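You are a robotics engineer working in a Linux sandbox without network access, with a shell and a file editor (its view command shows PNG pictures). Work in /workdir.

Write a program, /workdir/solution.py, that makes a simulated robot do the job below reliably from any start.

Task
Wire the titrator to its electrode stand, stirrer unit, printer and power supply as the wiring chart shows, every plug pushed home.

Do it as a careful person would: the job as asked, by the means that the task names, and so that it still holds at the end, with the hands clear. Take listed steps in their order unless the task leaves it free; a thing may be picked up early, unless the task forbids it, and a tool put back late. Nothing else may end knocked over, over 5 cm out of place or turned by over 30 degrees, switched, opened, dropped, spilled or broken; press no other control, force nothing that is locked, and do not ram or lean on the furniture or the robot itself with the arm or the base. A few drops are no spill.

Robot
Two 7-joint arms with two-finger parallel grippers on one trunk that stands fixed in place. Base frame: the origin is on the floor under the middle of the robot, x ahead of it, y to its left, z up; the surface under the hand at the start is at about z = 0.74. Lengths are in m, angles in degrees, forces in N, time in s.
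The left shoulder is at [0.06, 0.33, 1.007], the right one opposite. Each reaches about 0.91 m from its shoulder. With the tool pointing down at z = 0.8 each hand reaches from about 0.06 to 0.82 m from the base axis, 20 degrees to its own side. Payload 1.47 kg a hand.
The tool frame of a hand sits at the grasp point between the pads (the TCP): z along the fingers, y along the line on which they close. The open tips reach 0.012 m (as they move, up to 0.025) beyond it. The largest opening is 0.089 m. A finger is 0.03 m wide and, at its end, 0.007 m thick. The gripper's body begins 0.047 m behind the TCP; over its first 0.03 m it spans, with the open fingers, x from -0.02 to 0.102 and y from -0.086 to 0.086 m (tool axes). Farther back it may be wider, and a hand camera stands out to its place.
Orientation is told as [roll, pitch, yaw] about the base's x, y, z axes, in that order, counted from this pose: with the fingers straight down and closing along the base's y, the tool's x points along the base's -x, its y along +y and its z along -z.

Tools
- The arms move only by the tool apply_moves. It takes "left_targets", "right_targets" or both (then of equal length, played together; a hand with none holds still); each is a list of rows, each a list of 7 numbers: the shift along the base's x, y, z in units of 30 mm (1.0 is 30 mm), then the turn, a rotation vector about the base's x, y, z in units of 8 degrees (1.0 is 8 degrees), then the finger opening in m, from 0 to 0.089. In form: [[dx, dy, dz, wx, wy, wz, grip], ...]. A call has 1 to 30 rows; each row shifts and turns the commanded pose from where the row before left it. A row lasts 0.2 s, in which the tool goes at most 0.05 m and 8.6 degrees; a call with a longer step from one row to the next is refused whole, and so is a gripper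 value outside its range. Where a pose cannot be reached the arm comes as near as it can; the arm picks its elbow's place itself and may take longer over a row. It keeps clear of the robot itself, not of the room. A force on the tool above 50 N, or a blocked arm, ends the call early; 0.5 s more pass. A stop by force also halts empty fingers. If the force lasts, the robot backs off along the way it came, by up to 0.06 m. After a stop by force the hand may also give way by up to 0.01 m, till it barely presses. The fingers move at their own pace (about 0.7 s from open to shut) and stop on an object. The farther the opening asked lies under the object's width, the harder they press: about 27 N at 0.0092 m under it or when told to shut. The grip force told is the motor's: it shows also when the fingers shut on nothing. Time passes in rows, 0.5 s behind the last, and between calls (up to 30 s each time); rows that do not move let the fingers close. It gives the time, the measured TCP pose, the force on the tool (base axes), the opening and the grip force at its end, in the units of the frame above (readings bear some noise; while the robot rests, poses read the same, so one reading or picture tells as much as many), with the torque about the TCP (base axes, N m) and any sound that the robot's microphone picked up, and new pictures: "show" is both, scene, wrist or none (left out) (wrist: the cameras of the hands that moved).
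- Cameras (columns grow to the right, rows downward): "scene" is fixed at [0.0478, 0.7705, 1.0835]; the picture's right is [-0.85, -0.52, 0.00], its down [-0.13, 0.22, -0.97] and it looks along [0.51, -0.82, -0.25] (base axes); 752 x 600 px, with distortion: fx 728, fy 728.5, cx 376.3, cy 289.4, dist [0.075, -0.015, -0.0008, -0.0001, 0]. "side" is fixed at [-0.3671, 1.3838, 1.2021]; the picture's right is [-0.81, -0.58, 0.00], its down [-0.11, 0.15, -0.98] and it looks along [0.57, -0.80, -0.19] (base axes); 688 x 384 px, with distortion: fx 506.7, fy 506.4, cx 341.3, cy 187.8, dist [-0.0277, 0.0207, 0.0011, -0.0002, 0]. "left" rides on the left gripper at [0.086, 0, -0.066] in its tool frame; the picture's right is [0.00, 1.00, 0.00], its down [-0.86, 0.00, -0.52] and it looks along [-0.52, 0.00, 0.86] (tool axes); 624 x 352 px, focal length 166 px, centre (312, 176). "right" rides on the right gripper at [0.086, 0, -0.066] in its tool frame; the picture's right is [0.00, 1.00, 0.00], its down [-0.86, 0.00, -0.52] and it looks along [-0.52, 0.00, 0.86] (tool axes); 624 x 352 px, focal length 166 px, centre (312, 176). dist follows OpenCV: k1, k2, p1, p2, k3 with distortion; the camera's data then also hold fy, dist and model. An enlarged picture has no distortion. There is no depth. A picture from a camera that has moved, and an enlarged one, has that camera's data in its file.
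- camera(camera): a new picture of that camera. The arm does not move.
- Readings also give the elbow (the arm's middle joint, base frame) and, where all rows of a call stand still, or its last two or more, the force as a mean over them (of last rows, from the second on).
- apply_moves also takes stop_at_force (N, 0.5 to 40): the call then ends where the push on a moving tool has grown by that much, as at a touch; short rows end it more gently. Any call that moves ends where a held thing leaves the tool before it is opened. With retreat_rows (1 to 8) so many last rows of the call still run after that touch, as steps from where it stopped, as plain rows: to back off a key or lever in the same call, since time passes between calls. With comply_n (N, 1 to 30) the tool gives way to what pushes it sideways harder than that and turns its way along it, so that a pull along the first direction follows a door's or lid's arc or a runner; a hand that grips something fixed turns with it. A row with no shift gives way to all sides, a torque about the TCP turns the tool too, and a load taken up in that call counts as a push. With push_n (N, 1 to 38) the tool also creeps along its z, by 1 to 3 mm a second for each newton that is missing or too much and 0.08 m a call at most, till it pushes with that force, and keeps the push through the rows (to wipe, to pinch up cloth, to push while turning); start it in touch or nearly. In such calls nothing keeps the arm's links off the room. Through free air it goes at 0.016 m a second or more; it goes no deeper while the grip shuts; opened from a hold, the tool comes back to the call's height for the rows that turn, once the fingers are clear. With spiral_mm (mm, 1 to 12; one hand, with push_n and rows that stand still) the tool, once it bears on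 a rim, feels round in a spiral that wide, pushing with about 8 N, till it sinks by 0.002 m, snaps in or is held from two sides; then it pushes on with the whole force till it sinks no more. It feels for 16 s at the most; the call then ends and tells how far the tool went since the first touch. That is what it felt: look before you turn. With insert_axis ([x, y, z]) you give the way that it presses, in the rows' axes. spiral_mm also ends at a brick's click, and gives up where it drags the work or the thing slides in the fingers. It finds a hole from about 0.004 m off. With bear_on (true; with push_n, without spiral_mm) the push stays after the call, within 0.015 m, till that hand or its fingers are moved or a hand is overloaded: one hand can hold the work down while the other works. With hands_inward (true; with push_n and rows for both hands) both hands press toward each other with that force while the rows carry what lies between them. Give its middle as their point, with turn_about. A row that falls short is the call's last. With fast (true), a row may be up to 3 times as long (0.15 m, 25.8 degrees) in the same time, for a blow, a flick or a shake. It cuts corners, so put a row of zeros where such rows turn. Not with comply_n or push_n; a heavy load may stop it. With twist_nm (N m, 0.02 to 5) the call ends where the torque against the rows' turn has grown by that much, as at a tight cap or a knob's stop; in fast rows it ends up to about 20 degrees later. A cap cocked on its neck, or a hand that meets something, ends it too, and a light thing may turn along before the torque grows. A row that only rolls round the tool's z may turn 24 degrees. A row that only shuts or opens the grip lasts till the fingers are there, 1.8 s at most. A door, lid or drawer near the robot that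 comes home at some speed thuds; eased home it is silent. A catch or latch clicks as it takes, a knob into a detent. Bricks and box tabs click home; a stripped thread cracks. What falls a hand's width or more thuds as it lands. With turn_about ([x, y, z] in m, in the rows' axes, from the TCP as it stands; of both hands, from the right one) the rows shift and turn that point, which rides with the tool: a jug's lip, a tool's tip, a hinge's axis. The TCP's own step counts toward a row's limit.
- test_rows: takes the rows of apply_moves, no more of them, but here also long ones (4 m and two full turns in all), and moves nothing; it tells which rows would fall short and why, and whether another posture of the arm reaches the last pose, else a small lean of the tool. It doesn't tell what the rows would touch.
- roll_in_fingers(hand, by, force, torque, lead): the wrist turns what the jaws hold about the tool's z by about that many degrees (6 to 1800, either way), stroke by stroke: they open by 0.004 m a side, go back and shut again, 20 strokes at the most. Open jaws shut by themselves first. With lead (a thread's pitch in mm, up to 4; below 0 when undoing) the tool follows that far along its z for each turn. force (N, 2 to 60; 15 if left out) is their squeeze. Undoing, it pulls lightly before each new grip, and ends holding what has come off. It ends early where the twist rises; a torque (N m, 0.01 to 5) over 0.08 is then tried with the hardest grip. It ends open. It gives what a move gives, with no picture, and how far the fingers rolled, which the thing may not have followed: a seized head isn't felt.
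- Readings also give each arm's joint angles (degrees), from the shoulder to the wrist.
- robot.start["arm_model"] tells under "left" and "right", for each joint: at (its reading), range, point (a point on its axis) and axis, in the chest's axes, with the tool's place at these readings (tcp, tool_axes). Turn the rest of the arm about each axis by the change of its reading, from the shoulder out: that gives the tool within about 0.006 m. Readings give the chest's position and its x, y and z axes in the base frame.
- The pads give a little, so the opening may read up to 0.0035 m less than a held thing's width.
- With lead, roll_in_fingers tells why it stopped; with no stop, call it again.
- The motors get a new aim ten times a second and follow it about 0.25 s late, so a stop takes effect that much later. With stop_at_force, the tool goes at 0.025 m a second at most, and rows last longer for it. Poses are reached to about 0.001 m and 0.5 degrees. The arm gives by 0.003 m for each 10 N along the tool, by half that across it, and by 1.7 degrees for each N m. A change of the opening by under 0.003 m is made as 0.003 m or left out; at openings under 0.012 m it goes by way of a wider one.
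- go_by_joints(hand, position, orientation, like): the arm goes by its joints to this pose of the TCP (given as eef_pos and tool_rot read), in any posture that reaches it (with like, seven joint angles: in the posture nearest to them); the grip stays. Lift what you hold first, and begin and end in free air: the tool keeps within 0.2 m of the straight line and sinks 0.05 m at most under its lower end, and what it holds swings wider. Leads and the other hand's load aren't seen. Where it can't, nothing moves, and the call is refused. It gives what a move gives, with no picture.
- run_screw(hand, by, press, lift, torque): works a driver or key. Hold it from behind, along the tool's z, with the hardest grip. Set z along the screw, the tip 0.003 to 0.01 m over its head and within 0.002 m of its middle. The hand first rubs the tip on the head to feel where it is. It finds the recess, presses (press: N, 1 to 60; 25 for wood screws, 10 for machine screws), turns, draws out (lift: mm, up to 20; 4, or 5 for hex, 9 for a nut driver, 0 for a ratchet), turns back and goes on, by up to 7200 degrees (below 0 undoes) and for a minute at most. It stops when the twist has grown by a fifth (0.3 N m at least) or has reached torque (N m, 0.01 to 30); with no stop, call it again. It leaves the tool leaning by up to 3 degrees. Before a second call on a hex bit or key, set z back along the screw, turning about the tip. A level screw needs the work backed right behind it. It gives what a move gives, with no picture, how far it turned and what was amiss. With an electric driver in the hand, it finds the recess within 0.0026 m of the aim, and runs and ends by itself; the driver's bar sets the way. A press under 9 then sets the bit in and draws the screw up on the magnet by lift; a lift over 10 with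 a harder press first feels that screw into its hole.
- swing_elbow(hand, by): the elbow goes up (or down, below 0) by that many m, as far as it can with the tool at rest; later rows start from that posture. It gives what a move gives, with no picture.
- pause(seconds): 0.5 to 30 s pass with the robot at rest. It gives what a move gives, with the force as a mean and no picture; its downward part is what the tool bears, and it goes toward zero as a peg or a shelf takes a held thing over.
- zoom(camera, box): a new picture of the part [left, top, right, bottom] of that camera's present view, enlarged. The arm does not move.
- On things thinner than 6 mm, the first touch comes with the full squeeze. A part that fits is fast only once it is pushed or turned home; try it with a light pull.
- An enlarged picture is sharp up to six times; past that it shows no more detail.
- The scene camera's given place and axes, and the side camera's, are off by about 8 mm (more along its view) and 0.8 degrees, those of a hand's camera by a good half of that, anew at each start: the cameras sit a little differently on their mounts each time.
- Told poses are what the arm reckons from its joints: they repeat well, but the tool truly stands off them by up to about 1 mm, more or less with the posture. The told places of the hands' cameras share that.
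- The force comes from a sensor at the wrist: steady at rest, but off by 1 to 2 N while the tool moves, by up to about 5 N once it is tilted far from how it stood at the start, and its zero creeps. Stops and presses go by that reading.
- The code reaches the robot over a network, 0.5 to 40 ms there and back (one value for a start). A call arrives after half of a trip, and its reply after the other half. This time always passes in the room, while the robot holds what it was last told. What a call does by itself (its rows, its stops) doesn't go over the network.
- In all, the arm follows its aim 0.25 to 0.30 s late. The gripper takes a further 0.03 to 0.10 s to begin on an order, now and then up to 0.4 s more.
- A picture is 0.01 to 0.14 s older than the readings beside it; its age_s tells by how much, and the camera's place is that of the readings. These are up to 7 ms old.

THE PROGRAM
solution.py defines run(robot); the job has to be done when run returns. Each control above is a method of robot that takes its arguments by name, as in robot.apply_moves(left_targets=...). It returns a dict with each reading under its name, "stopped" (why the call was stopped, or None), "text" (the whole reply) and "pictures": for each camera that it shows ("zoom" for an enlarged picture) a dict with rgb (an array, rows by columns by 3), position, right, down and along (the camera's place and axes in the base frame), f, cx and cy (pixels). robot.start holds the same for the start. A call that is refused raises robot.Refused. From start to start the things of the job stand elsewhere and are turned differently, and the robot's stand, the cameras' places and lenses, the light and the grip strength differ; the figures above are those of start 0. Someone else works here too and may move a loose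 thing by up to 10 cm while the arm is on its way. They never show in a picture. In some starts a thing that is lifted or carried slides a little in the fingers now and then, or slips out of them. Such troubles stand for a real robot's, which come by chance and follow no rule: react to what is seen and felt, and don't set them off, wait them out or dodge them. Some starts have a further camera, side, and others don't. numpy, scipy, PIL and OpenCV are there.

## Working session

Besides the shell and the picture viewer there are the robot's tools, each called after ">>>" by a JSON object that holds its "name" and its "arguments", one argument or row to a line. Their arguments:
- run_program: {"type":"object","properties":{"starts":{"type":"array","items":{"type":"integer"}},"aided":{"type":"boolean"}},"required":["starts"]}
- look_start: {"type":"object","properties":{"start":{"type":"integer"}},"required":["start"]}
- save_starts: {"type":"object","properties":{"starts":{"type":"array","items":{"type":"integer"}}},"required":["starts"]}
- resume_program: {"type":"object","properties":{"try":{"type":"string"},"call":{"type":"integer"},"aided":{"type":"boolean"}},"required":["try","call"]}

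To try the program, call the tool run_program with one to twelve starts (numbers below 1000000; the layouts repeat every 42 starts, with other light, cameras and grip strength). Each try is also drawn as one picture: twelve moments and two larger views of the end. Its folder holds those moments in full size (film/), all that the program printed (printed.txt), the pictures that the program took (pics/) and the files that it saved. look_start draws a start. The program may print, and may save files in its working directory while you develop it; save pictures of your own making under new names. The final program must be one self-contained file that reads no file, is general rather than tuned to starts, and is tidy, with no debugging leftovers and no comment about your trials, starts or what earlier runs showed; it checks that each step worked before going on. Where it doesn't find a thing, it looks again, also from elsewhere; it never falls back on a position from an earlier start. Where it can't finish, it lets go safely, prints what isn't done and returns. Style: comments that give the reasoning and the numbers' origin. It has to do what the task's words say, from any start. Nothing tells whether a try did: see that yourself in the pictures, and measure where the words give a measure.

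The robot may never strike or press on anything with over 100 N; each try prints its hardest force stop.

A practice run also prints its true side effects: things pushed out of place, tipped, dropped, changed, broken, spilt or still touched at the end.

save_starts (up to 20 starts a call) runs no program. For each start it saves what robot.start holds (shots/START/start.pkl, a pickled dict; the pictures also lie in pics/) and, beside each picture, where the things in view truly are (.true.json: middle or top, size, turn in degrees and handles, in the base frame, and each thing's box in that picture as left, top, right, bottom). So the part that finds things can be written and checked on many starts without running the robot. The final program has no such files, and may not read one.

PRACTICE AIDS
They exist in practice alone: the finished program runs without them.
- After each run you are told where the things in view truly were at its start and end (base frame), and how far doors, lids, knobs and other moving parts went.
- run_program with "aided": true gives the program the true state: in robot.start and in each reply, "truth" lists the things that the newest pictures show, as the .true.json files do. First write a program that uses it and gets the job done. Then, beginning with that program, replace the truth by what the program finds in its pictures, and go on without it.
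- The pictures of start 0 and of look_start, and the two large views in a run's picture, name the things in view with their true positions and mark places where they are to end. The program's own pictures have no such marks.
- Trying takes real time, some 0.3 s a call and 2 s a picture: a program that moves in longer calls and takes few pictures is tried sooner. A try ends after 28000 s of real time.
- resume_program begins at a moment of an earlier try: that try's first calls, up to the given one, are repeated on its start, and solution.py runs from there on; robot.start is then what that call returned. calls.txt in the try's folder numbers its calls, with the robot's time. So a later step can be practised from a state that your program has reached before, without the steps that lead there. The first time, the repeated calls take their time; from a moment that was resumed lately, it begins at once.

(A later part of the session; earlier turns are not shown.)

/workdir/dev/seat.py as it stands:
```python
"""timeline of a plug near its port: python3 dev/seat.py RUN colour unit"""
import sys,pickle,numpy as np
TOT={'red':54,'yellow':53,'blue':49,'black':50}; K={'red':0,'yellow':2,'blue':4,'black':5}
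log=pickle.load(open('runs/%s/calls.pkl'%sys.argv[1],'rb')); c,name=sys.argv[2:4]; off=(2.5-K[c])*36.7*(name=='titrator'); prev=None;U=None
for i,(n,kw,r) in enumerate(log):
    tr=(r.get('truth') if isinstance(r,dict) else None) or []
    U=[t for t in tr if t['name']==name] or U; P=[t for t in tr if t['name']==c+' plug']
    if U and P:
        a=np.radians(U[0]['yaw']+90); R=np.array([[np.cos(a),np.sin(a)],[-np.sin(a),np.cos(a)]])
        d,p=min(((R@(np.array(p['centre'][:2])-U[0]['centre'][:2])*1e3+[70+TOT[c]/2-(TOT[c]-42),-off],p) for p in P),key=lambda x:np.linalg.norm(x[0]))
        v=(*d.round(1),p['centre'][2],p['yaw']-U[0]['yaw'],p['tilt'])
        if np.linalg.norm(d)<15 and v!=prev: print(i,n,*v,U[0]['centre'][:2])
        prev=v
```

```bash
cd /workdir; for r in 021_start31 022_start18; do grep -v "plugs\|wound False\| face " runs/$r/dbg.txt | head -60 | cut -c1-220; done; python3 dev/seat.py 021_start31 blue printer; python3 dev/seat.py 022_start18 black "power supply"
```

```text
[8] left calibrated 0.91 [-0.4 3.5 12.6|-0.1 0.1 -0.3]
[18] right calibrated 0.76 [-1.3 0.0 1.1|-0.4 -0.3 0.3]
[21] survey tit 0.68 [510.6 51.1 786.0|0.0 0.0 -3.0] ele 0.67 [518.0 373.1 786.0|0.0 0.0 0.0] pow 0.65 [512.9 -279.6 786.0|0.0 0.0 3.0] pri 0.62 [482.0 -144.4 786.0|0.0 0.0 0.0] sti 0.51 [521.0 254.4 786.0|0.0 0.0 0.0]
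[31] survey pow 0.71 [510.9 -281.1 786.0|0.0 0.0 3.0] tit 0.68 [510.6 51.1 786.0|0.0 0.0 -3.0] ele 0.67 [518.0 373.1 786.0|0.0 0.0 0.0] pri 0.65 [480.0 -146.9 786.0|0.0 0.0 0.0] sti 0.52 [522.0 255.6 786.0|0.0 0.0 0.0]
[41] survey ele 0.81 [680.0 -91.5 786.0|0.0 0.0 -3.0] pow 0.73 [819.0 -15.5 786.0|0.0 0.0 6.0] sti 0.61 [814.2 141.7 786.0|0.0 0.0 -6.0] pri 0.55 [522.8 248.0 786.0|0.0 0.0 -3.0]
calls 43 real 254
[8] left calibrated 0.91 [-1.2 2.9 4.9|-0.4 -0.3 -0.3]
[18] right calibrated 0.93 [3.6 2.6 8.3|-0.1 -0.3 0.1]
[21] survey pri 0.78 [559.9 -150.1 786.0|0.0 0.0 -3.0] tit 0.70 [541.4 43.8 786.0|0.0 0.0 6.0] ele 0.69 [545.5 373.4 786.0|0.0 0.0 -3.0] pow 0.66 [570.0 -280.4 786.0|0.0 0.0 3.0] sti 0.55 [533.0 250.6 786.0|0.0 0.0 0.0]
[31] survey pri 0.78 [559.9 -150.1 786.0|0.0 0.0 -3.0] sti 0.72 [541.1 21.1 786.0|0.0 0.0 -15.0] ele 0.71 [545.9 375.6 786.0|0.0 0.0 -3.0] pow 0.66 [570.0 -280.4 786.0|0.0 0.0 3.0]
[41] survey pri 0.78 [559.9 -150.1 786.0|0.0 0.0 -3.0] tit 0.75 [541.5 43.2 786.0|0.0 0.0 6.0] ele 0.71 [545.9 375.6 786.0|0.0 0.0 -3.0] pow 0.66 [570.0 -280.4 786.0|0.0 0.0 3.0] sti 0.56 [534.0 251.9 786.0|0.0 0.0 0.0]
[48] inspect yel>tit -0.93 1.00
[50] inspect red>tit -1.03 1.00
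[52] inspect yel>sti -0.36 1.00
[54] inspect red>ele -0.43 1.00
[58] inspect bla>pow 1.73 0.60
[60] inspect bla>pow 1.79 0.66
[62] inspect bla>pow 1.45 0.98
[66] pulled 16.00 [-29.5 0.5 -0.3|0.3 -0.0 -0.0] True
[69] hold 16.00 [9.8 0.0 -21.3|-0.1 1.6 -0.5] 0.96
[74] hold 16.00 [10.1 0.1 -21.5|-0.1 1.3 -0.3] 1.00
[77] touch [-2.45 0.47 0.37] [-2.1 0.71 1.5]
[78] push [-0.12 0.46 0.43] [-7.5 0.02 3.] 
[79] push [0.11 0.48 0.52] [-9.3 0.12 2.] 
[80] push [0.81 0.5 0.52] [-13.4 -0.37 3.3] 
[81] push [1.23 0.45 0.4] [-14.6 0.04 2.3] 
[82] push [3.63 0.07 0.4] [-17.6 -0.16 1.8] 
[83] push [4.01 0.08 0.42] [-22.7 -1.35 4.4] 
[84] push [4.37 0.63 0.46] [-25.2 -0.94 3.2] 
[85] push [4.66 0.63 0.48] [-26.8 -0.14 2.3] 
[86] push [5.99 0.6 0.34] [-28.7 0.37 1.8] 
[87] push [7.88 0.65 0.53] [-30.2 0.07 2.] 
[88] push [12.8 0.68 1.71] [-23.9 0.56 -0.1] SNAP
[89] eased [12.76 0.76 1.75] [-4.2 0.41 0.]
[89] pushed True 23.90 slid 2.26
[94] inspect blu>pri 0.55 1.00
[96] inspect bla>tit -0.50 0.64
[98] inspect blu>tit -1.07 1.00
[105] inspect yel>tit -1.06 1.00
[107] inspect red>tit -1.08 1.00
[109] inspect yel>sti -0.30 1.00
[111] inspect red>ele -0.52 1.00
[115] inspect bla>pow 1.89 0.69
[117] inspect blu>pri 0.22 1.00
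[119] inspect bla>tit -0.37 0.67
[121] inspect blu>tit -1.14 1.00
calls 123 real 443
0 start -0.5 -1.5 0.784 3.0 92 [0.549, -0.143]
14 apply_moves 1.0 0.0 0.783 0.0 94 [0.638, -0.28]
65 apply_moves 1.0 0.0 0.784 -1.0 94 [0.638, -0.28]
75 apply_moves -9.0 0.0 0.781 0.0 95 [0.637, -0.28]
76 apply_moves -9.0 -1.0 0.781 0.0 95 [0.637, -0.28]
77 apply_moves -8.0 0.0 0.782 0.0 96 [0.637, -0.28]
78 apply_moves -5.0 0.0 0.782 1.0 97 [0.637, -0.28]
79 apply_moves -5.0 0.0 0.782 1.0 96 [0.637, -0.28]
80 apply_moves -4.0 0.0 0.782 1.0 96 [0.637, -0.28]
81 apply_moves -4.0 0.0 0.782 0.0 96 [0.637, -0.28]
82 apply_moves -4.0 -1.0 0.782 1.0 97 [0.639, -0.28]
83 apply_moves -3.0 -1.0 0.782 0.0 97 [0.639, -0.28]
84 apply_moves -3.0 0.0 0.782 1.0 97 [0.639, -0.28]
86 apply_moves -2.0 0.0 0.782 1.0 97 [0.639, -0.28]
88 apply_moves 1.0 0.0 0.783 0.0 95 [0.639, -0.28]
90 apply_moves 1.0 0.0 0.784 0.0 94 [0.639, -0.28]
```

```bash
cd /workdir && cat build.sh && wc -l dev/p1_vision.py dev/p2_hand.py dev/p3_job.py && cat dev/p1_vision.py
```

```text
#!/bin/bash
# build.sh dev | final
cd /workdir
if [ "$1" = final ]; then cat dev/p1_vision.py dev/p2_hand.py dev/p3_job.py | grep -v '^ *dbg(' > solution.py
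else cat dev/p1_vision.py dev/p2_hand.py dev/p3_job.py dev/devlog.py > solution.py; fi
python3 -c "import solution" && wc -l solution.py
  796 dev/p1_vision.py
  154 dev/p2_hand.py
  735 dev/p3_job.py
 1685 total
"""Wire the titrator to its electrode stand, stirrer unit, printer and power supply."""
import itertools
from collections import Counter, namedtuple
from functools import lru_cache

import cv2
import numpy as np
from scipy.ndimage import gaussian_filter1d
from scipy.spatial.transform import Rotation

MM = 0.001
UP = np.array([0.0, 0.0, 1.0])
BENCH = 0.74

# ---------------------------------------------------------------- the equipment
# Sizes are in mm, measured in enlarged pictures of the things themselves.

# The wiring chart: each lead's unit, and its port on the titrator.
CHART = {
    "red": ("electrode stand", "PH"),
    "yellow": ("stirrer unit", "STIRRER"),
    "blue": ("printer", "PRINTER"),
    "black": ("power supply", "POWER"),
}

# A port has the colour of the plugs that fit it, and its name printed above it
# (letters so wide and high). A unit's name is printed below its ports.
Port = namedtuple("Port", "name fits letters")
Unit = namedtuple("Unit", "width height letters ports")
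UNITS = {
    "electrode stand": Unit(90, 70, (67, 5), [Port("SIGNAL", "red", (28, 5.4))]),
    "stirrer unit": Unit(110, 78, (85, 8.3), [Port("CONTROL", "yellow", (30, 4.4))]),
    "titrator": Unit(240, 100, (82, 10.5), [
        Port("PH", "red", (13.5, 6.7)), Port("TEMP", "red", (28.5, 6.7)),
        Port("STIRRER", "yellow", (31, 4.4)), Port("PC", "blue", (14, 6.7)),
        Port("PRINTER", "blue", (31.5, 4.6)), Port("POWER", "black", (31, 5.5))]),
    "printer": Unit(110, 95, (71, 11), [Port("DATA", "blue", (26, 6.9))]),
    "power supply": Unit(90, 78, (68, 6.1), [Port("OUTPUT", "black", (29, 4.8))]),
}
UNIT_DEPTH = 140
PORT_HEIGHT = 46
PORT_PITCH = 36.7

# A plug's metal tip: its length, then its half width and half height or its
# radius; the same for its hole, which is some 0.3 mm wider all round.
Tip = namedtuple("Tip", "length section hole")
TIPS = {
    "red": Tip(12, (1.75,), (2.05,)),
    "yellow": Tip(11, (5.85, 4.0), (6.23, 4.3)),
    "blue": Tip(7, (6.0, 2.25), (6.31, 2.62)),
    "black": Tip(8, (2.75,), (3.05,)),
}
BODY = np.array([15.0, 8.0, 6.5])  # half length, width and height of any plug's body
BODY_ROUNDING = 2.6
SLEEVE = (10.0, 4.3, 2.9)  # behind the body: length, radius at the body and at the cord
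CORD_STEP = 0.01  # m between the points by which a cord is followed


# ---------------------------------------------------------------- geometry

class Pose:
    """A frame: its origin p and its axes, the columns of R."""

    def __init__(self, p=(0, 0, 0), R=np.eye(3)):
        self.p, self.R = np.array(p, float), np.array(R, float)

    def __call__(self, points):
        return np.asarray(points, float) @ self.R.T + self.p

    def __matmul__(self, other):
        return Pose(self(other.p), self.R @ other.R)

    def inverse(self):
        return Pose(-self.R.T @ self.p, self.R.T)

    def moved(self, shift=(0, 0, 0), turn=(0, 0, 0)):
        """Shifted (m) and turned (rotation vector, degrees) in its own axes."""
        return self @ Pose(shift, rotation(turn))

    def raised(self, by):
        return Pose(self.p + by * UP, self.R)

    @property
    def heading(self):
        return np.degrees(np.arctan2(self.R[1, 0], self.R[0, 0]))


def rotation(vector):
    return cv2.Rodrigues(np.radians(np.array(vector, float)))[0]


def level(position, heading):
    return Pose(position, rotation([0, 0, heading]))


def turn_between(first, second):
    """The rotation vector (degrees, base axes) that turns one pose's axes into the other's."""
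    return Rotation.from_matrix(second.R @ first.R.T).as_rotvec(degrees=True)


def length(vectors):
    return np.linalg.norm(vectors, axis=-1)


# The tool's axes when it points straight down. A "hand" pose is the tool's pose
# with these taken out: x ahead, y to the left, z up, as for plugs and faces.
TOOL_DOWN = Pose(R=np.diag([-1.0, 1.0, -1.0]))
# The camera on the hand (axes: right, down, along), from the robot's description.
CAMERA = TOOL_DOWN @ Pose([0.0864, 0, -0.066], [[0, -0.856, -0.517], [1, 0, 0], [0, -0.517, 0.856]])
PICTURE = np.array([624, 352])
FOCAL = 166.2


# ---------------------------------------------------------------- pictures

class View:
    """A hand camera's picture. `mount` is the camera's true pose on the hand."""

    def __init__(self, picture, mount, opening):
        axes = np.array([picture[k] for k in ("right", "down", "along")], float).T
        told = Pose(picture["position"], Rotation.from_matrix(axes).as_matrix())
        self.hand = told @ CAMERA.inverse()
        self.camera = self.hand @ mount
        self.opening = opening
        self.f = picture["f"]
        self.centre = np.array([picture["cx"], picture["cy"]]) - 0.5  # pixel middles
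        self.rgb = np.asarray(picture["rgb"], np.float32)
        self.grey = cv2.cvtColor(self.rgb, cv2.COLOR_RGB2GRAY)

    def project(self, points):
        q = (points - self.camera.p) @ self.camera.R
        return self.centre + self.f * q[..., :2] / np.maximum(q[..., 2:], MM)

    def on_plane(self, pixels, height):
        """Where the pixels' rays meet the level plane at that height."""
        q = (np.asarray(pixels, float) - self.centre) / self.f
        rays = np.concatenate([q, np.ones_like(q[..., :1])], -1) @ self.camera.R.T
        return self.camera.p + rays * (height - self.camera.p[2]) / np.minimum(rays[..., 2:], -1e-3)

    def pixels_per_mm(self, point):
        return self.f * MM / max((point - self.camera.p) @ self.camera.R[:, 2], 0.02)

    def covered_by(self, *clouds):
        """The mask of the convex things that have these corner points."""
        mask = np.zeros(self.grey.shape, np.uint8)
        for cloud in clouds:
            if np.all((cloud - self.camera.p) @ self.camera.R[:, 2] > 0.005):
                cv2.fillConvexPoly(mask, cv2.convexHull(self.project(cloud).round().astype(np.int32)), 1)
        return mask

    def own_hand(self):
        """The mask of the fingers, their links and the gripper's body."""
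        w = self.opening / MM / 2
        tip = -13.5 if w > 30 else -26
        boxes = [box_corners((-40, 20), (-90, 90), (47, 60))]
        for side in (-1, 1):
            boxes.append(box_corners((-16, 16), side * np.array([w - 1.2, w + 8]), (tip, tip + 45)))
            boxes.append(box_corners((-10, 16), side * np.array([w, w + 14.5]), (tip + 7, tip + 45)))
            boxes.append(np.vstack([box_corners((-17,), side * np.array([w - 1, w + 15.5]), (tip + 43, tip + 52)),
                                    box_corners((-17,), side * np.array([min(w, 25), w + 50]), (60,))]))
        return self.covered_by(*map(self.hand, boxes))


def finger_pads(opening):
    half = opening / MM / 2
    return [box_corners((-13, 12), side * np.array([half - 1, half + 7]), (-24, 10)) for side in (-1, 1)]


def box_corners(xs, ys, zs):
    return np.array([[x, y, z] for x in xs for y in ys for z in zs]) * MM


def sample(image, pixels, outside=None):
    pixels = np.asarray(pixels, np.float32)
    border = cv2.BORDER_REPLICATE if outside is None else cv2.BORDER_CONSTANT
    return cv2.remap(image, pixels[..., 0], pixels[..., 1], cv2.INTER_LINEAR,
                     borderMode=border, borderValue=outside or 0)


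def normals_of(tangents):
    """Unit normals, outward for an outline that runs counter-clockwise in pixel numbers."""
    return np.stack([tangents[:, 1], -tangents[:, 0]], 1) / np.maximum(length(tangents), 1e-9)[:, None]


def find_edges(image, pixels, normals, reach, kind):
    """Looks `reach` pixels along each normal for the strongest edge of a kind.

    The kinds are "rise" (brighter along the normal), "step" (either way) and
    "line" (thin and dark). Gives the edges' offsets and their contrasts.
    """
    steps = np.arange(-np.ceil(reach) - 4, np.ceil(reach) + 4.1, 0.5)
    across = pixels[:, None] + steps[:, None] * normals[:, None]
    tangents = normals[:, None, ::-1] * [1, -1]
    profile = np.mean([sample(image, across + k * tangents) for k in range(-2, 3)], 0)
    # The factors turn a Gaussian derivative (sigma of 1 pixel) into about the contrast.
    if kind == "line":
        # A step curves the profile as well, but leaves its two sides unequal.
        uneven = np.abs(np.roll(profile, 5, 1) - np.roll(profile, -5, 1))
        response = 12 * gaussian_filter1d(profile, 2, order=2) - 0.6 * uneven
    else:
        response = 6 * gaussian_filter1d(profile, 2, order=1)
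        response = np.abs(response) if kind == "step" else response
    best = response[:, 8:-8].argmax(1) + 8
    before, peak, after = (response[np.arange(len(best)), best + k] for k in (-1, 0, 1))
    offsets = steps[best] + 0.25 * (before - after) / np.minimum(before - 2 * peak + after, -1e-6)
    inside = np.all((pixels > 4) & (pixels < np.array(image.shape[::-1]) - 5), 1)
    return offsets, np.where(inside & (peak >= before) & (peak >= after), peak, 0)


# Model points with their places and normals in the picture, how far off the
# picture's edge lies along the normal, and whether there is one.
Edges = namedtuple("Edges", "points pixels normals offsets found")


def match_edges(image, points, pixels, normals, reach, kind, least):
    if len(points) == 0:
        return Edges(points, pixels, normals, np.zeros(0), np.zeros(0, bool))
    offsets, contrast = find_edges(image, pixels, normals, reach, kind)
    return Edges(points, pixels, normals, np.where(contrast > least, offsets, 0), contrast > least)


def joined(parts):
    return Edges(*(np.concatenate(column) for column in zip(*parts)))


def fit_edges(project, match, spread, reaches, start=None):
    """Fits a model's parameters to a picture's edges, looking ever less far for them.

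    project(x, points) gives pixels, match(x, reach) gives Edges; `spread` is how
    far each parameter is expected to be off zero. Gives the parameters and the
    share of the model's points that have an edge within a pixel of them.
    """
    spread = np.array(spread, float)
    x = np.zeros(len(spread)) if start is None else np.array(start, float)
    for reach in reaches:
        edges = match(x, reach)
        if edges.found.sum() < 6:
            return x, 0.0
        points, pixels, normals, offsets = (column[edges.found] for column in edges[:4])
        target = pixels + normals * offsets[:, None]

        def misfit(y):
            return ((project(y, points) - target) * normals).sum(1)

        here = misfit(x)
        slopes = np.stack([(misfit(x + 0.01 * step) - here) / 0.01 for step in np.diag(spread)], 1)
        for scale in np.geomspace(max(reach / 2, 0.6), 0.6, 6):
            # Neighbouring points share their errors, so each counts as good to 1 pixel.
            error = misfit(x)
            weighted = slopes.T / (1 + (error / scale) ** 2)
            x = x - spread * np.linalg.solve(weighted @ slopes + np.eye(len(x)), weighted @ error + x / spread)
    return x, np.sum(np.abs(misfit(x)) < 1) / len(edges.found)


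def along_lines(lines):
    """Points (m) on lines given as (from, to, number of points) in mm, and their directions."""
    points = np.vstack([np.linspace(a, b, n) for a, b, n in lines]) * MM
    directions = np.vstack([np.tile(np.subtract(b, a) / length(np.subtract(b, a)), (n, 1)) for a, b, n in lines])
    return points, directions


def projected(view, pose, points, directions):
    pixels = view.project(pose(points))
    return pixels, normals_of(view.project(pose(points + 0.1 * MM * directions)) - pixels)


# ---------------------------------------------------------------- the camera's mount

def finger_outline(opening):
    """The straight pieces of the fingers' outline as the camera sees it, in the hand's frame.

    They hold for the widest opening and for one of 30 mm. The figures were
    fitted to pictures whose cameras were calibrated on the units' faces.
    """
    wide = opening > 0.06
    w, z = (opening / MM / 2 - 1.1, -11.7) if wide else (opening / MM / 2, -23.9)
    lines = [((-13.8, w + 6.2, z + 13), (-13.8, w + 6.2, z + 6), 6),  # back of the finger
             ((-13.2, w + 5.3, z + 1.8), (-13.2, w + 2.8, z + 1.8), 4),  # its end
             ((-9, w - 0.44, z + 1.3), (9, w - 0.44, z + 1.3), 10),  # lower edge of the pad
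             ((15.6, w - 0.44, z + 7), (15.6, w - 0.44, z + 25), 12)]  # its far edge
    if not wide:
        lines += [((-8, w + 10.8, z + 8.9), (-8, w + 8, z + 8.9), 4),  # the rib outside
                  ((-6.2, w + 12.87, z + 22), (-6.2, w + 12.87, z + 13), 6)]
    points, directions = along_lines(lines)
    return np.vstack([points, points * [1, -1, 1]]), np.vstack([-directions, directions * [1, -1, 1]])


def calibrate(views):
    """The camera's true pose on the hand, from pictures of the fingers, and how well it fits."""
    outlines = [finger_outline(view.opening) for view in views]
    # The camera may sit 10 mm and more off its told place: try all shifts first.
    shifts = np.stack(np.meshgrid(*[np.arange(-24, 25, 1.5) * MM] * 3), -1).reshape(-1, 3)
    score = 0
    for view, (points, directions) in zip(views, outlines):
        normals = projected(view, view.hand, points, directions)[1] * 1.2 * view.pixels_per_mm(view.hand.p)
        pixels = view.project(view.hand(points) - (shifts @ view.camera.R.T)[:, None])
        image = cv2.GaussianBlur(np.log(view.grey + 10), (0, 0), 1.5)
        score = score + np.concatenate([  # in two halves: cv2.remap takes 32767 rows at most
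            np.clip(sample(image, half + normals) - sample(image, half - normals), -0.6, 0.6).mean(1)
            for half in np.array_split(pixels, 2)])

    def seen_from(x, view):
        return view.camera @ CAMERA.moved(x[:3], x[3:]).inverse()

    def project(x, tagged):
        return np.vstack([view.project(seen_from(x, view)(tagged[tagged[:, 3] == i, :3]))
                          for i, view in enumerate(views)])

    def match(x, reach):
        return joined([
            match_edges(view.grey, np.c_[points, np.full(len(points), i)],
                        *projected(view, seen_from(x, view), points, directions), reach, "rise", 12)
            for i, (view, (points, directions)) in enumerate(zip(views, outlines))])

    x, quality = fit_edges(project, match, [6 * MM] * 3 + [0.5] * 3, (8, 5, 3, 2),
                           start=[*shifts[score.argmax()], 0, 0, 0])
    return CAMERA.moved(x[:3], x[3:]), quality


# ---------------------------------------------------------------- the units' faces
# A face's pose lies in the middle of its row of ports, with x into the unit.

def port_offsets(name):
    """How far left of the face's middle each port lies (mm)."""
    count = len(UNITS[name].ports)
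< truncated lines 337-534 >
...[body * signs for signs in ([1, 1, 1], [-1, -1, -1])])
    sleeve = np.vstack([ring(-BODY[0], SLEEVE[1]), ring(-BODY[0] - SLEEVE[0], SLEEVE[2])])
    tip = TIPS[colour]
    end = BODY[0] + tip.length
    if len(tip.section) == 2:
        metal = box_corners((BODY[0], end), tip.section[0] * np.array([-1, 1]), tip.section[1] * np.array([-1, 1]))
    else:
        radius = tip.section[0]
        metal = np.vstack([ring(BODY[0], radius), ring(end, radius)])
    return body, sleeve, metal


PARTS = {colour: plug_parts(colour) for colour in CHART}


def paint(view, colour):
    """An image that is dark on a lead of that colour and about even on all that is grey."""
    r, g, b = np.moveaxis(view.rgb, 2, 0)
    if colour == "black":
        return view.rgb.max(2)
    return {"red": (g + b) / 2 - r, "yellow": b - (r + g) / 2, "blue": (r + g) / 2 - b}[colour]


def colour_masks(view):
    """For each lead's colour, how surely each pixel has it (0 to 1)."""
    rgb = cv2.GaussianBlur(view.rgb, (0, 0), 0.6)
    free = view.own_hand() == 0
    # Bench and housings are grey and fill most of any picture: they give the colour cast.
    grey = np.median(rgb[free][::7], 0) + 1
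    r, g, b = np.moveaxis(rgb * grey.mean() / grey, 2, 0)
    bright = np.maximum(np.maximum(r, g), b)
    size = 2 * int(20 * min(view.pixels_per_mm(view.on_plane(PICTURE / 2, BENCH)), 6)) + 1  # wider than a plug
    around = cv2.morphologyEx(cv2.GaussianBlur(bright, (0, 0), 2), cv2.MORPH_CLOSE, np.ones((size, size)))

    def ramp(value, low, high):
        return np.clip((value - low) / (high - low), 0, 1)

    masks = {"red": ramp((r - np.maximum(g, b)) / (bright + 10), 0.25, 0.4),
             "yellow": ramp((np.minimum(r, g) - b) / (bright + 10), 0.2, 0.35),
             "blue": ramp((b - np.maximum(r, g)) / (bright + 10), 0.12, 0.27)}
    # The black lead has 0.25 to 0.45 of the bench's brightness around it, deep shadow 0.5 and more.
    dark = ramp(bright / np.clip(around, 1, 1.1 * grey.mean()), 0.58, 0.46)
    masks["black"] = dark * (1 - ramp(cv2.dilate(sum(masks.values()), np.ones((3, 3))), 0, 0.5))
    return {colour: (mask * free).astype(np.float32) for colour, mask in masks.items()}


def disc(across):
    return cv2.getStructuringElement(cv2.MORPH_ELLIPSE, (int(across) | 1,) * 2)


def in_the_way(view, point):
    """The mask of the hand and the leads, before a face that lies about at that point."""
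    masks, scale = colour_masks(view), view.pixels_per_mm(point)
    coloured = (masks["red"] + masks["yellow"] + masks["blue"] > 0.9).astype(np.uint8)
    # Print and holes are dark and tinted too, but the strokes are thinner than a cord and the holes under 20 mm long.
    black = cv2.morphologyEx((masks["black"] > 0.5).astype(np.uint8), cv2.MORPH_OPEN, disc(max(3 * scale, 3)))
    leads = cv2.morphologyEx(coloured, cv2.MORPH_OPEN, disc(3)) | black
    _, labels, boxes, _ = cv2.connectedComponentsWithStats(leads)
    leads &= (boxes[:, 2:4].max(1) > 20 * scale)[labels]
    return cv2.dilate(leads, disc(5)) | view.own_hand()


def outline_of(view, pose, cloud, spacing):
    """Evenly spaced points on a convex part's outline: in the plug's frame, as pixels, their normals."""
    pixels = view.project(pose(cloud))
    order = cv2.convexHull(pixels.astype(np.float32), returnPoints=False)[:, 0]
    order = np.append(order, order[0])
    way = np.concatenate([[0], np.cumsum(length(np.diff(pixels[order], axis=0)))])
    at = np.linspace(0, way[-1], int(np.clip(way[-1] / spacing, 12, 200)), endpoint=False)

    def between(values, at):
        return np.stack([np.interp(at % way[-1], way, column) for column in values[order].T], 1)

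    points = between(cloud, at)
    return points, view.project(pose(points)), normals_of(between(pixels, at + 1) - between(pixels, at - 1))


def fit_plug(view, colour, place, spread, off_mm, start=None):
    """Fits the pose place(x) of a plug to its outline; gives x and the fit's quality."""
    image = paint(view, colour)
    body, sleeve, metal = PARTS[colour]
    # The pads mirror a plug, and are as dark as the black one: no outline shows against them.
    fingers = view.covered_by(*map(view.hand, finger_pads(view.opening)))
    if colour == "black":
        fingers |= view.own_hand()
    # The rounded edges mirror the bench, so the colour ends this many mm inside the outline.
    sheen = 0.3 if colour == "black" else 0.12
    scale = view.pixels_per_mm(place(np.zeros(len(spread))).p)

    def project(x, points):
        return view.project(place(x)(points))

    def match(x, reach):
        pose = place(x)
        from_behind = pose.inverse()(view.camera.p)[0] < BODY[0] * MM
        cord = np.vstack([ring(-BODY[0] - SLEEVE[0] + 0.5, SLEEVE[2] - 0.7), ring(-BODY[0] - SLEEVE[0] - 8, 4)])
        parts = []
        for cloud, others in ((body, [sleeve] if from_behind else [sleeve, metal]), (sleeve, [body, cord])):
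            points, pixels, normals = outline_of(view, pose, cloud, 3)
            blocked = cv2.dilate(view.covered_by(*map(pose, others)), np.ones((5, 5))) | fingers
            free = sample(blocked.astype(np.float32), pixels[None], outside=1)[0] < 0.5
            edges = match_edges(image, points[free], pixels[free], normals[free], reach, "rise", 8)
            parts.append(edges._replace(offsets=edges.offsets + sheen * scale))
        return joined(parts)

    return fit_edges(project, match, spread, np.geomspace(max(off_mm * scale, 2), 2, 5), start)


def fit_held(view, colour, hold, slack):
    """Refines a plug's pose in the hand; it may have slid by `slack` (m ahead, m up, degrees of pitch).

    Its apparent width is left free, as shade between the fingers narrows it.
    """
    roll = rotation([90 if view.opening < (BODY[1] + BODY[2]) * MM else 0, 0, 0])  # held on its side

    def place(x):
        return view.hand @ hold.moved(x[:3], x[3:6]) @ Pose(R=np.diag([1, 1 + x[6], 1]) @ roll)

    spread = [slack[0], 0.7 * MM, slack[1], 0.3, slack[2], 0.5, 0.05]
    x, quality = fit_plug(view, colour, place, spread, 4)
    if quality < 0.6:  # it may have slid farther than the edges were looked for
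        fits = [fit_plug(view, colour, place, np.multiply(spread, [2, 1, 1, 1, 2, 1, 1]), 4, [ahead, *[0] * 6])
                for ahead in (-0.012, -0.006, 0.006, 0.012)]
        other, better = max(fits, key=lambda fit: fit[1])
        if better > quality + 0.15:
            x, quality = other, better
    return hold.moved(x[:3], x[3:6]), quality


def fit_lying(view, colour, guess, off_mm):
    """Refines the pose of a plug that lies flat on the bench; gives it and the fit's quality."""
    x, quality = fit_plug(view, colour, lambda x: guess.moved(x[:3], [0, 0, x[3]]), [0.005, 0.005, 0.3 * MM, 8], off_mm)
    return level(guess([x[0], x[1], 0]), guess.heading + x[3]), quality


def fit_seated(view, colour, seat):
    """How far a plug stands out of its seat (m), and the fit's quality."""
    spread = [0.02, 0.7 * MM, 0.5 * MM, 1, 1, 1]
    fits = [fit_plug(view, colour, lambda x: seat.moved(x[:3], x[3:]), spread, 2.5, [-out, 0, 0, 0, 0, 0])
            for out in (0, 0.004, 0.008, 0.012)]
    x, quality = max(fits, key=lambda fit: fit[1])
    body = view.covered_by(seat.moved(x[:3], x[3:])(PARTS[colour][0])) > 0
    # The outline alone would also fit a plug of another colour. Half of a black one mirrors the light.
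    return -x[0], quality * (colour_masks(view)[colour][body].sum() > 0.3 * body.sum())


def bench_map(view, image, corner, shape):
    """The image as seen from above, at the height of a lying plug's axis, a pixel a mm."""
    xs, ys = np.meshgrid(np.arange(shape[0]), np.arange(shape[1]), indexing="ij")
    points = np.stack([corner[0] + xs * MM, corner[1] + ys * MM, np.full(shape, BENCH + BODY[2] * MM)], -1)
    return sample(image, view.project(points), outside=0)


def match_plug(view, colour, masks, near):
    """Tries all headings of a plug that lies within 10 mm of `near`; gives the best."""
    half, slack = 50, 10
    size = 2 * (half + slack) + 1
    own = bench_map(view, masks[colour], near[:2] - (half + slack) * MM, (size, size))
    other = bench_map(view, sum(m for c, m in masks.items() if c != colour and c != "black"),
                      near[:2] - (half + slack) * MM, (size, size))
    best = (-1, None)
    for heading in range(0, 360, 10):
        pose = level(near, heading)
        shapes = np.zeros((3, 2 * half + 1, 2 * half + 1), np.uint8)
        cord = np.vstack([ring(-BODY[0] - SLEEVE[0], 3), ring(-BODY[0] - SLEEVE[0] - 8, 6)])
        for shape, cloud in zip(shapes, (*PARTS[colour][:2], cord)):
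            flat = (view.on_plane(view.project(pose(cloud)), near[2]) - near)[:, 1::-1] / MM + half
            cv2.fillConvexPoly(shape, cv2.convexHull((flat * 8).round().astype(np.int32)), 1, shift=3)
        body, sleeve = shapes[0], shapes[1] & ~shapes[0]
        rim = cv2.dilate(body | sleeve, disc(9)) & ~shapes.max(0)
        kernel = 0.75 * body / body.sum() + 0.25 * sleeve / max(sleeve.sum(), 1) - rim / rim.sum()
        # Where another lead lies, the picture says nothing for or against.
        scores = cv2.matchTemplate(own + 0.5 * np.clip(other, 0, 1 - own), kernel.astype(np.float32), cv2.TM_CCORR)
        k = np.unravel_index(scores.argmax(), scores.shape)
        if scores[k] > best[0]:
            best = (float(scores[k]), level(near + np.array([k[0] - slack, k[1] - slack, 0]) * MM, heading))
    return best


def find_plugs(view, colour, masks, corner, shape, allowed):
    """The plugs of a colour that lie in a patch of the bench, as (score, pose), best first."""
    flat = bench_map(view, masks[colour], corner, shape)
    # A cord is 4 mm thick and a plug at least 13: only plugs have points 4.5 mm inside.
    depth = cv2.distanceTransform((flat > 0.5).astype(np.uint8), cv2.DIST_L2, 5)
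    depth = cv2.GaussianBlur(np.where(depth > 25, 0, depth), (0, 0), 2)
    peaks = np.argwhere((depth == cv2.dilate(depth, np.ones((13, 13)))) & (depth > 3.5))
    peaks = sorted(peaks, key=lambda k: abs(depth[tuple(k)] - 8))
    places = [np.array([*(corner + k * MM), BENCH + BODY[2] * MM]) for k in peaks]
    tried = [match_plug(view, colour, masks, p) for p in [p for p in places if allowed(p)][:12]]
    found = []
    for score, pose in sorted(tried, key=lambda t: -t[0]):
        if all(length(pose.p - other.p) > 0.015 for _, other in found):
            found.append((score, pose))
    return found


def trace_cord(view, colour, masks, plug, steps):
    """Follows a lying plug's cord in steps of CORD_STEP, under other leads too; gives its points.

    Several ways are followed at once, as it shows only later which is right at a crossing.
    """
    own, hiding = masks[colour], np.clip(sum(mask for other, mask in masks.items() if other != colour), 0, 1)
    if colour == "black":  # the shadow for 3 mm beside another cord is as dark
        own = own * (1 - 0.65 * cv2.dilate(hiding, disc(7 * view.pixels_per_mm(plug.p))))
    # A step on the cord's own colour gains, one on bare bench loses, one on another lead hardly loses.
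    gain = np.maximum(own, 0.35 * hiding) - 0.4
    bends = np.arange(-40, 41, 4)
    ways, headings, totals = plug([[[-(BODY[0] + SLEEVE[0]) * MM, 0, 0]]]), np.array([plug.heading + 180]), np.zeros(1)
    best = (0, ways[0])
    for _ in range(steps):
        old = np.repeat(np.arange(len(ways)), len(bends))
        headings = (headings[:, None] + bends).ravel()
        step = CORD_STEP * np.c_[np.cos(np.radians(headings)), np.sin(np.radians(headings)), 0 * headings]
        passed = ways[old, -1:] + step[:, None] * np.linspace(0.15, 1, 7)[:, None]
        # The cord is stiff: where it crosses itself it goes straight on.
        totals = ((totals[:, None] - 0.3 * (bends / 40) ** 2).ravel()
                  + sample(gain, view.project(passed), outside=-0.4).mean(1))
        # Of the ways that end alike, only the best goes on.
        ranked = np.argsort(-totals)
        ends = np.c_[passed[:, -1, :2] / 0.003, headings / 16].round()[ranked]
        kept = ranked[np.sort(np.unique(ends, axis=0, return_index=True)[1])[:60]]
        ways, headings, totals = np.hstack([ways[old], passed[:, -1:]])[kept], headings[kept], totals[kept]
        if totals[0] > best[0]:
            best = (totals[0], ways[0])
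    return best[1]


def leads_along(view, colour, masks, cord):
    """For each point of a cord, the other leads that touch or cross it on the way to the next."""
    met = []
    for here, there in zip(cord, cord[1:]):
        across = np.cross(UP, there - here) * np.linspace(-0.3, 0.3, 7)[:, None]
        pixels = view.project(np.linspace(here, there, 10)[:, None] + across)
        # A cord that crosses squarely covers 0.4 of such a step.
        met.append({other for other, mask in masks.items()
                    if other != colour and sample(mask, pixels, outside=0).mean() > 0.12})
    return met


def crossings(first, second):
    """Where two cords cross: for each place, after how many steps along either."""
    a, b = np.diff(first, axis=0)[:, None], np.diff(second, axis=0)
    gap = second[:-1] - first[:-1, None]
    s, t = (np.cross(gap, run)[..., 2] / (np.cross(a, b)[..., 2] + 1e-12) for run in (b, a))
    return [(i + s[i, j], j + t[i, j]) for i, j in np.argwhere((0 <= s) & (s < 1) & (0 <= t) & (t < 1))]


def passes_under(view, mask, cord, at):
    """Whether a cord's colour breaks off at a crossing, `at` steps along it."""
    points = np.stack([np.interp(at + np.arange(-1.2, 1.3, 0.1), range(len(cord)), c) for c in cord.T], 1)
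    across = np.cross(UP, cord[int(at) + 1] - cord[int(at)]) * np.linspace(-0.7, 0.7, 29)[:, None]
    widths = sample(mask, view.project(points[:, None] + across), outside=0).mean(1)
    dbg("  crossing", at, widths.min() / (widths.max() + 1e-6))
    return widths.min() < 0.45 * widths.max()


# What else lies round a plug: a point on the bench for each square mm of it. Cords
# can be pushed aside; what is `solid` (other plugs, loose or seated) cannot.
Clutter = namedtuple("Clutter", "all solid")


def clutter_round(view, colour, masks, plug, cord):
    """The clutter within 0.25 m of a plug that is seen from above, without the given part of its cord."""
    xs, ys = np.meshgrid(*[np.arange(-250, 251)] * 2, indexing="ij")
    points = plug(np.stack([xs, ys, np.ones(xs.shape)], -1) * MM)
    pixels = view.project(points)
    # The dark shadow within 3 mm of the plug and its cord doesn't count either.
    own = view.covered_by(*map(plug, PARTS[colour]))
    scale = view.pixels_per_mm(plug.p)
    cv2.polylines(own, [view.project(cord).round().astype(np.int32)], False, 1, int(4 * scale))
    own = cv2.dilate(own, disc(6 * scale))
    others = sum(mask * (1 - own) if other in (colour, "black") else mask for other, mask in masks.items())
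    flat = (sample(others, pixels, outside=0) > 0.5).astype(np.uint8)
    return Clutter(*(points[cv2.morphologyEx(flat, cv2.MORPH_OPEN, disc(width)) > 0] for width in (3, 11)))
```

```bash
cd /workdir && sed -n 330,540p dev/p1_vision.py
```

```text
    return face.moved([0, port_offsets(name)[index] * MM, 0])


def label_frame(name):
    """The thin frame printed round the ports: half width, lower and upper side (mm)."""
    return (0.45 * UNITS[name].width - 2.8, *((-12.83, 19.9) if name == "titrator" else (-13.87, 17.98)))


FACE_CELL = 1.25  # mm in a pixel of a face's drawing
FACE_ROWS = np.arange(24, -35, -FACE_CELL)  # its rows' heights above the ports


def face_drawing(name):
    """The ink on a face: its lettering and holes, as seen from the front."""
    unit, fine = UNITS[name], 8
    scale = fine / FACE_CELL
    ink = np.zeros((len(FACE_ROWS) * fine, int((unit.width - 14) / FACE_CELL) * fine), np.float32)

    def patch(left, up, width, height):
        column = round(ink.shape[1] / 2 - (left + width / 2) * scale)
        row = round((FACE_ROWS[0] - up - height / 2) * scale + fine / 2)
        return ink[row:row + round(height * scale), column:column + round(width * scale)]

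    def write(text, left, up, size):
        sheet = np.zeros((80, 50 * len(text)), np.uint8)
        cv2.putText(sheet, text, (10, 65), cv2.FONT_HERSHEY_SIMPLEX, 2, 1, 8)
        x, y, w, h = cv2.boundingRect(sheet)
        place = patch(left, up, *size)
        place[:] = 0.8 * cv2.resize(sheet[y:y + h, x:x + w].astype(np.float32), place.shape[::-1],
                                    interpolation=cv2.INTER_AREA)

    write(name.upper(), 0, -23.3, unit.letters)
    for port, left in zip(unit.ports, port_offsets(name)):
        write(port.name, left, label_frame(name)[2] - 5.2, port.letters)
        hole = TIPS[port.fits].hole
        place = patch(left, 0, 2 * hole[0], 2 * hole[-1])
        rows, columns = np.ogrid[-1:1:place.shape[0] * 1j, -1:1:place.shape[1] * 1j]
        place[:] = 1 if len(hole) == 2 else rows ** 2 + columns ** 2 <= 1
    ink = cv2.resize(ink, None, fx=1 / fine, fy=1 / fine, interpolation=cv2.INTER_AREA)
    return cv2.GaussianBlur(ink, (0, 0), 1.0)


DRAWINGS = {name: face_drawing(name) for name in UNITS}


Sighting = namedtuple("Sighting", "score name pose view")


def search_faces(view, names, around, depth, width, turn):
    """Slides the faces' drawings over upright planes near the pose `around`.

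    The planes lie up to `depth` before and behind it and are turned by up to
    `turn` degrees; a face may lie `width` to either side. Gives every fair match.
    """
    blur = max(0.6 * FACE_CELL * view.pixels_per_mm(around.p), 0.3)
    size = 2 * int(8 * view.pixels_per_mm(around.p)) + 3  # wider than any hole is high
    paper = cv2.morphologyEx(cv2.GaussianBlur(view.grey, (0, 0), 1), cv2.MORPH_CLOSE, np.ones((size, size)))
    shown = 1 - in_the_way(view, around.p)
    ink = (1 - view.grey / np.maximum(paper, 20)) * shown
    layers = cv2.GaussianBlur(np.dstack([ink, shown]).astype(np.float32), (0, 0), blur)
    half = width / MM + max(UNITS[name].width for name in names) / 2
    lefts = np.arange(half, -half, -FACE_CELL)
    intrinsic = np.array([[view.f, 0, view.centre[0]], [0, view.f, view.centre[1]], [0, 0, 1]])
    cells = np.array([[0, 0, 0], [-FACE_CELL, 0, half], [0, -FACE_CELL, FACE_ROWS[0]]]) * MM
    sightings = []
    for heading in np.arange(-turn, turn + 0.1, 3):
        span = depth + width * np.sin(np.radians(abs(heading)))
        for ahead in np.arange(-span, span + MM, 3 * MM):
            plane = around.moved(turn=[0, 0, heading]).moved([ahead, 0, 0])
            seen = view.camera.inverse() @ plane
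            if (plane.p - view.camera.p) @ plane.R[:, 0] < 0.06:
                continue
            homography = intrinsic @ (seen.R @ cells + np.outer(seen.p, [0, 0, 1]))
            strip, free = cv2.split(cv2.warpPerspective(layers, homography, (len(lefts), len(FACE_ROWS)),
                                                        flags=cv2.INTER_LINEAR | cv2.WARP_INVERSE_MAP))
            # A faint stripe keeps plain surfaces from correlating by their grain.
            strip[:, ::2] += 0.05
            for name in names:
                scores = cv2.matchTemplate(strip, DRAWINGS[name], cv2.TM_CCOEFF_NORMED)
                if scores.max() < 0.35:
                    continue
                # Ink that is hidden cannot match: make up for it, for up to 40 % of it.
                energy = DRAWINGS[name] ** 2
                scores /= np.sqrt(np.maximum(cv2.matchTemplate(free, energy / energy.sum(), cv2.TM_CCORR), 0.6))
                for k in np.flatnonzero((scores > 0.5) & (scores == cv2.dilate(scores, np.ones((1, 21))))):
                    left = half - (k + (DRAWINGS[name].shape[1] - 1) / 2) * FACE_CELL
                    sightings.append(Sighting(scores[0, k], name, plane.moved([0, left * MM, 0]), view))
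    return sightings


def overlap(sighting, name, pose):
    """Whether a sighted face lies where that unit stands."""
    return abs(sighting.pose.p[1] - pose.p[1]) < 0.35 * (UNITS[sighting.name].width + UNITS[name].width) * MM


def name_faces(sightings):
    """The small units look alike: the best match gets its name and its place, then the next best."""
    named = {}
    for new in sorted(sightings, key=lambda sighting: -sighting.score):
        if new.name not in named and not any(overlap(new, old.name, old.pose) for old in named.values()):
            named[new.name] = new
    return named


def rectangle(middle, half, low, high, spacing):
    """The four sides of a rectangle on a face, short of the corners, as lines."""
    corners = np.array([[0, middle - half, low], [0, middle + half, low],
                        [0, middle + half, high], [0, middle - half, high]])
    return [(a + 0.12 * (b - a), b + 0.12 * (a - b), int(length(b - a) / spacing) + 2)
            for a, b in zip(corners, np.roll(corners, -1, 0))]


def hole_rim(colour, left, spacing):
    """The rim of a hole for plugs of that colour, so many mm to the left on a face, as lines."""
    hole = TIPS[colour].hole
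    if len(hole) == 2:
        return rectangle(left, hole[0], -hole[1], hole[1], spacing)
    angles = np.linspace(0, 2 * np.pi, int(36 / spacing), endpoint=False)
    rim = np.c_[0 * angles, left + hole[0] * np.cos(angles), hole[0] * np.sin(angles)]
    return [(point, point + [0, -np.sin(angle), np.cos(angle)], 1) for point, angle in zip(rim, angles)]


def match_lines(view, image, blocked, pose, lines, reach, kind, least):
    """The edges near those points of a face's lines that nothing hides."""
    pixels, normals = projected(view, pose, *lines)
    free = sample(blocked, pixels[None], outside=1)[0] < 0.1
    return match_edges(image, lines[0][free], pixels[free], normals[free], reach, kind, least)


def at_port_height(pose):
    """Units stand level on the bench: only the arm's and the camera's errors seem to tilt or lift them."""
    return level([*pose.p[:2], BENCH + PORT_HEIGHT * MM], pose.heading)


def fit_face(view, name, guess):
    """Refines a face's pose, up to 2.5 mm wrong, on its printed frame and its holes; gives it and the fit's quality."""
    frame = along_lines(rectangle(0, *label_frame(name), 2.5))
    holes = along_lines([line for port, left in zip(UNITS[name].ports, port_offsets(name))
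                         for line in hole_rim(port.fits, left, 3)])
    blocked = cv2.dilate(in_the_way(view, guess.p), np.ones((5, 5))).astype(np.float32)
    image = np.log(view.grey + 10)
    upright = at_port_height(guess)

    def project(x, points):
        return view.project(upright.moved(x[:3], x[3:])(points))

    def match(x, reach):
        pose = upright.moved(x[:3], x[3:])
        return joined([match_lines(view, image, blocked, pose, frame, reach, "line", 0.025),
                       match_lines(view, image, blocked, pose, holes, reach, "rise", 0.25)])

    reaches = np.geomspace(max(2.5 * view.pixels_per_mm(guess.p), 2), 2, 4)
    x, quality = fit_edges(project, match, [0.01, 0.01, 1.5 * MM, 0.25, 0.25, 5], reaches,
                           start=[0, 0, guess.p[2] - upright.p[2], 0, 0, 0])
    return upright.moved(x[:3], x[3:]), quality


def fit_port(view, colour, guess, plug):
    """Finds a port, within 6 mm of the guess, beyond the held plug; gives its place and the share of its rim found."""
    rim = along_lines(hole_rim(colour, 0, 1))
    hidden = view.covered_by(*map(plug, PARTS[colour]), *map(view.hand, finger_pads(view.opening)))
    blocked = cv2.dilate(hidden, np.ones((5, 5))).astype(np.float32)
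    image = np.log(view.grey + 10)
    upright, scale = at_port_height(guess), view.pixels_per_mm(guess.p)
    # A round hole is smaller than the guess may be wrong: try all shifts along the face first.
    shifts = np.stack(np.meshgrid(0, *[np.arange(-6, 6.1, 0.5) * MM] * 2), -1).reshape(-1, 3)
    normals = 0.6 * scale * projected(view, upright, *rim)[1]
    pixels = view.project(upright(rim[0] + shifts[:, None]))
    contrast = (sample(image, pixels + normals) - sample(image, pixels - normals)).clip(-0.7, 0.7)
    start = shifts[np.argmax((contrast * (sample(blocked, pixels) < 0.1)).sum(1))]

    def match(x, reach):
        return match_lines(view, image, blocked, upright.moved(x), rim, reach, "rise", 0.25)

    # One picture cannot tell the port's depth from its height; both are known to about a mm.
    x, quality = fit_edges(lambda x, points: view.project(upright.moved(x)(points)), match,
                           [1 * MM, 3 * MM, 0.6 * MM], (1.5 * scale, 3, 2), start)
    return upright(x), quality * len(match(x, 2).found) / len(rim[0])


# ---------------------------------------------------------------- the plugs
# A plug's pose lies in the middle of its body, with x toward the tip.

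def ring(x, radius):
    angles = np.arange(24) * np.pi / 12
    return np.c_[np.full(24, x), radius * np.cos(angles), radius * np.sin(angles)] * MM


def plug_parts(colour):
    """Points whose convex hulls are a plug's body, sleeve and tip."""
    ball = np.vstack([ring(np.sin(a), np.cos(a)) for a in np.radians(np.arange(-90, 91, 30))])
    inner = BODY - BODY_ROUNDING
    body = BODY_ROUNDING * ball + np.where(ball < 0, -inner, inner) * MM
    body = np.vstack([body * signs for signs in ([1, 1, 1], [-1, -1, -1])])
    sleeve = np.vstack([ring(-BODY[0], SLEEVE[1]), ring(-BODY[0] - SLEEVE[0], SLEEVE[2])])
    tip = TIPS[colour]
    end = BODY[0] + tip.length
    if len(tip.section) == 2:
        metal = box_corners((BODY[0], end), tip.section[0] * np.array([-1, 1]), tip.section[1] * np.array([-1, 1]))
    else:
        radius = tip.section[0]
        metal = np.vstack([ring(BODY[0], radius), ring(end, radius)])
    return body, sleeve, metal


PARTS = {colour: plug_parts(colour) for colour in CHART}


def paint(view, colour):
    """An image that is dark on a lead of that colour and about even on all that is grey."""
    r, g, b = np.moveaxis(view.rgb, 2, 0)
```

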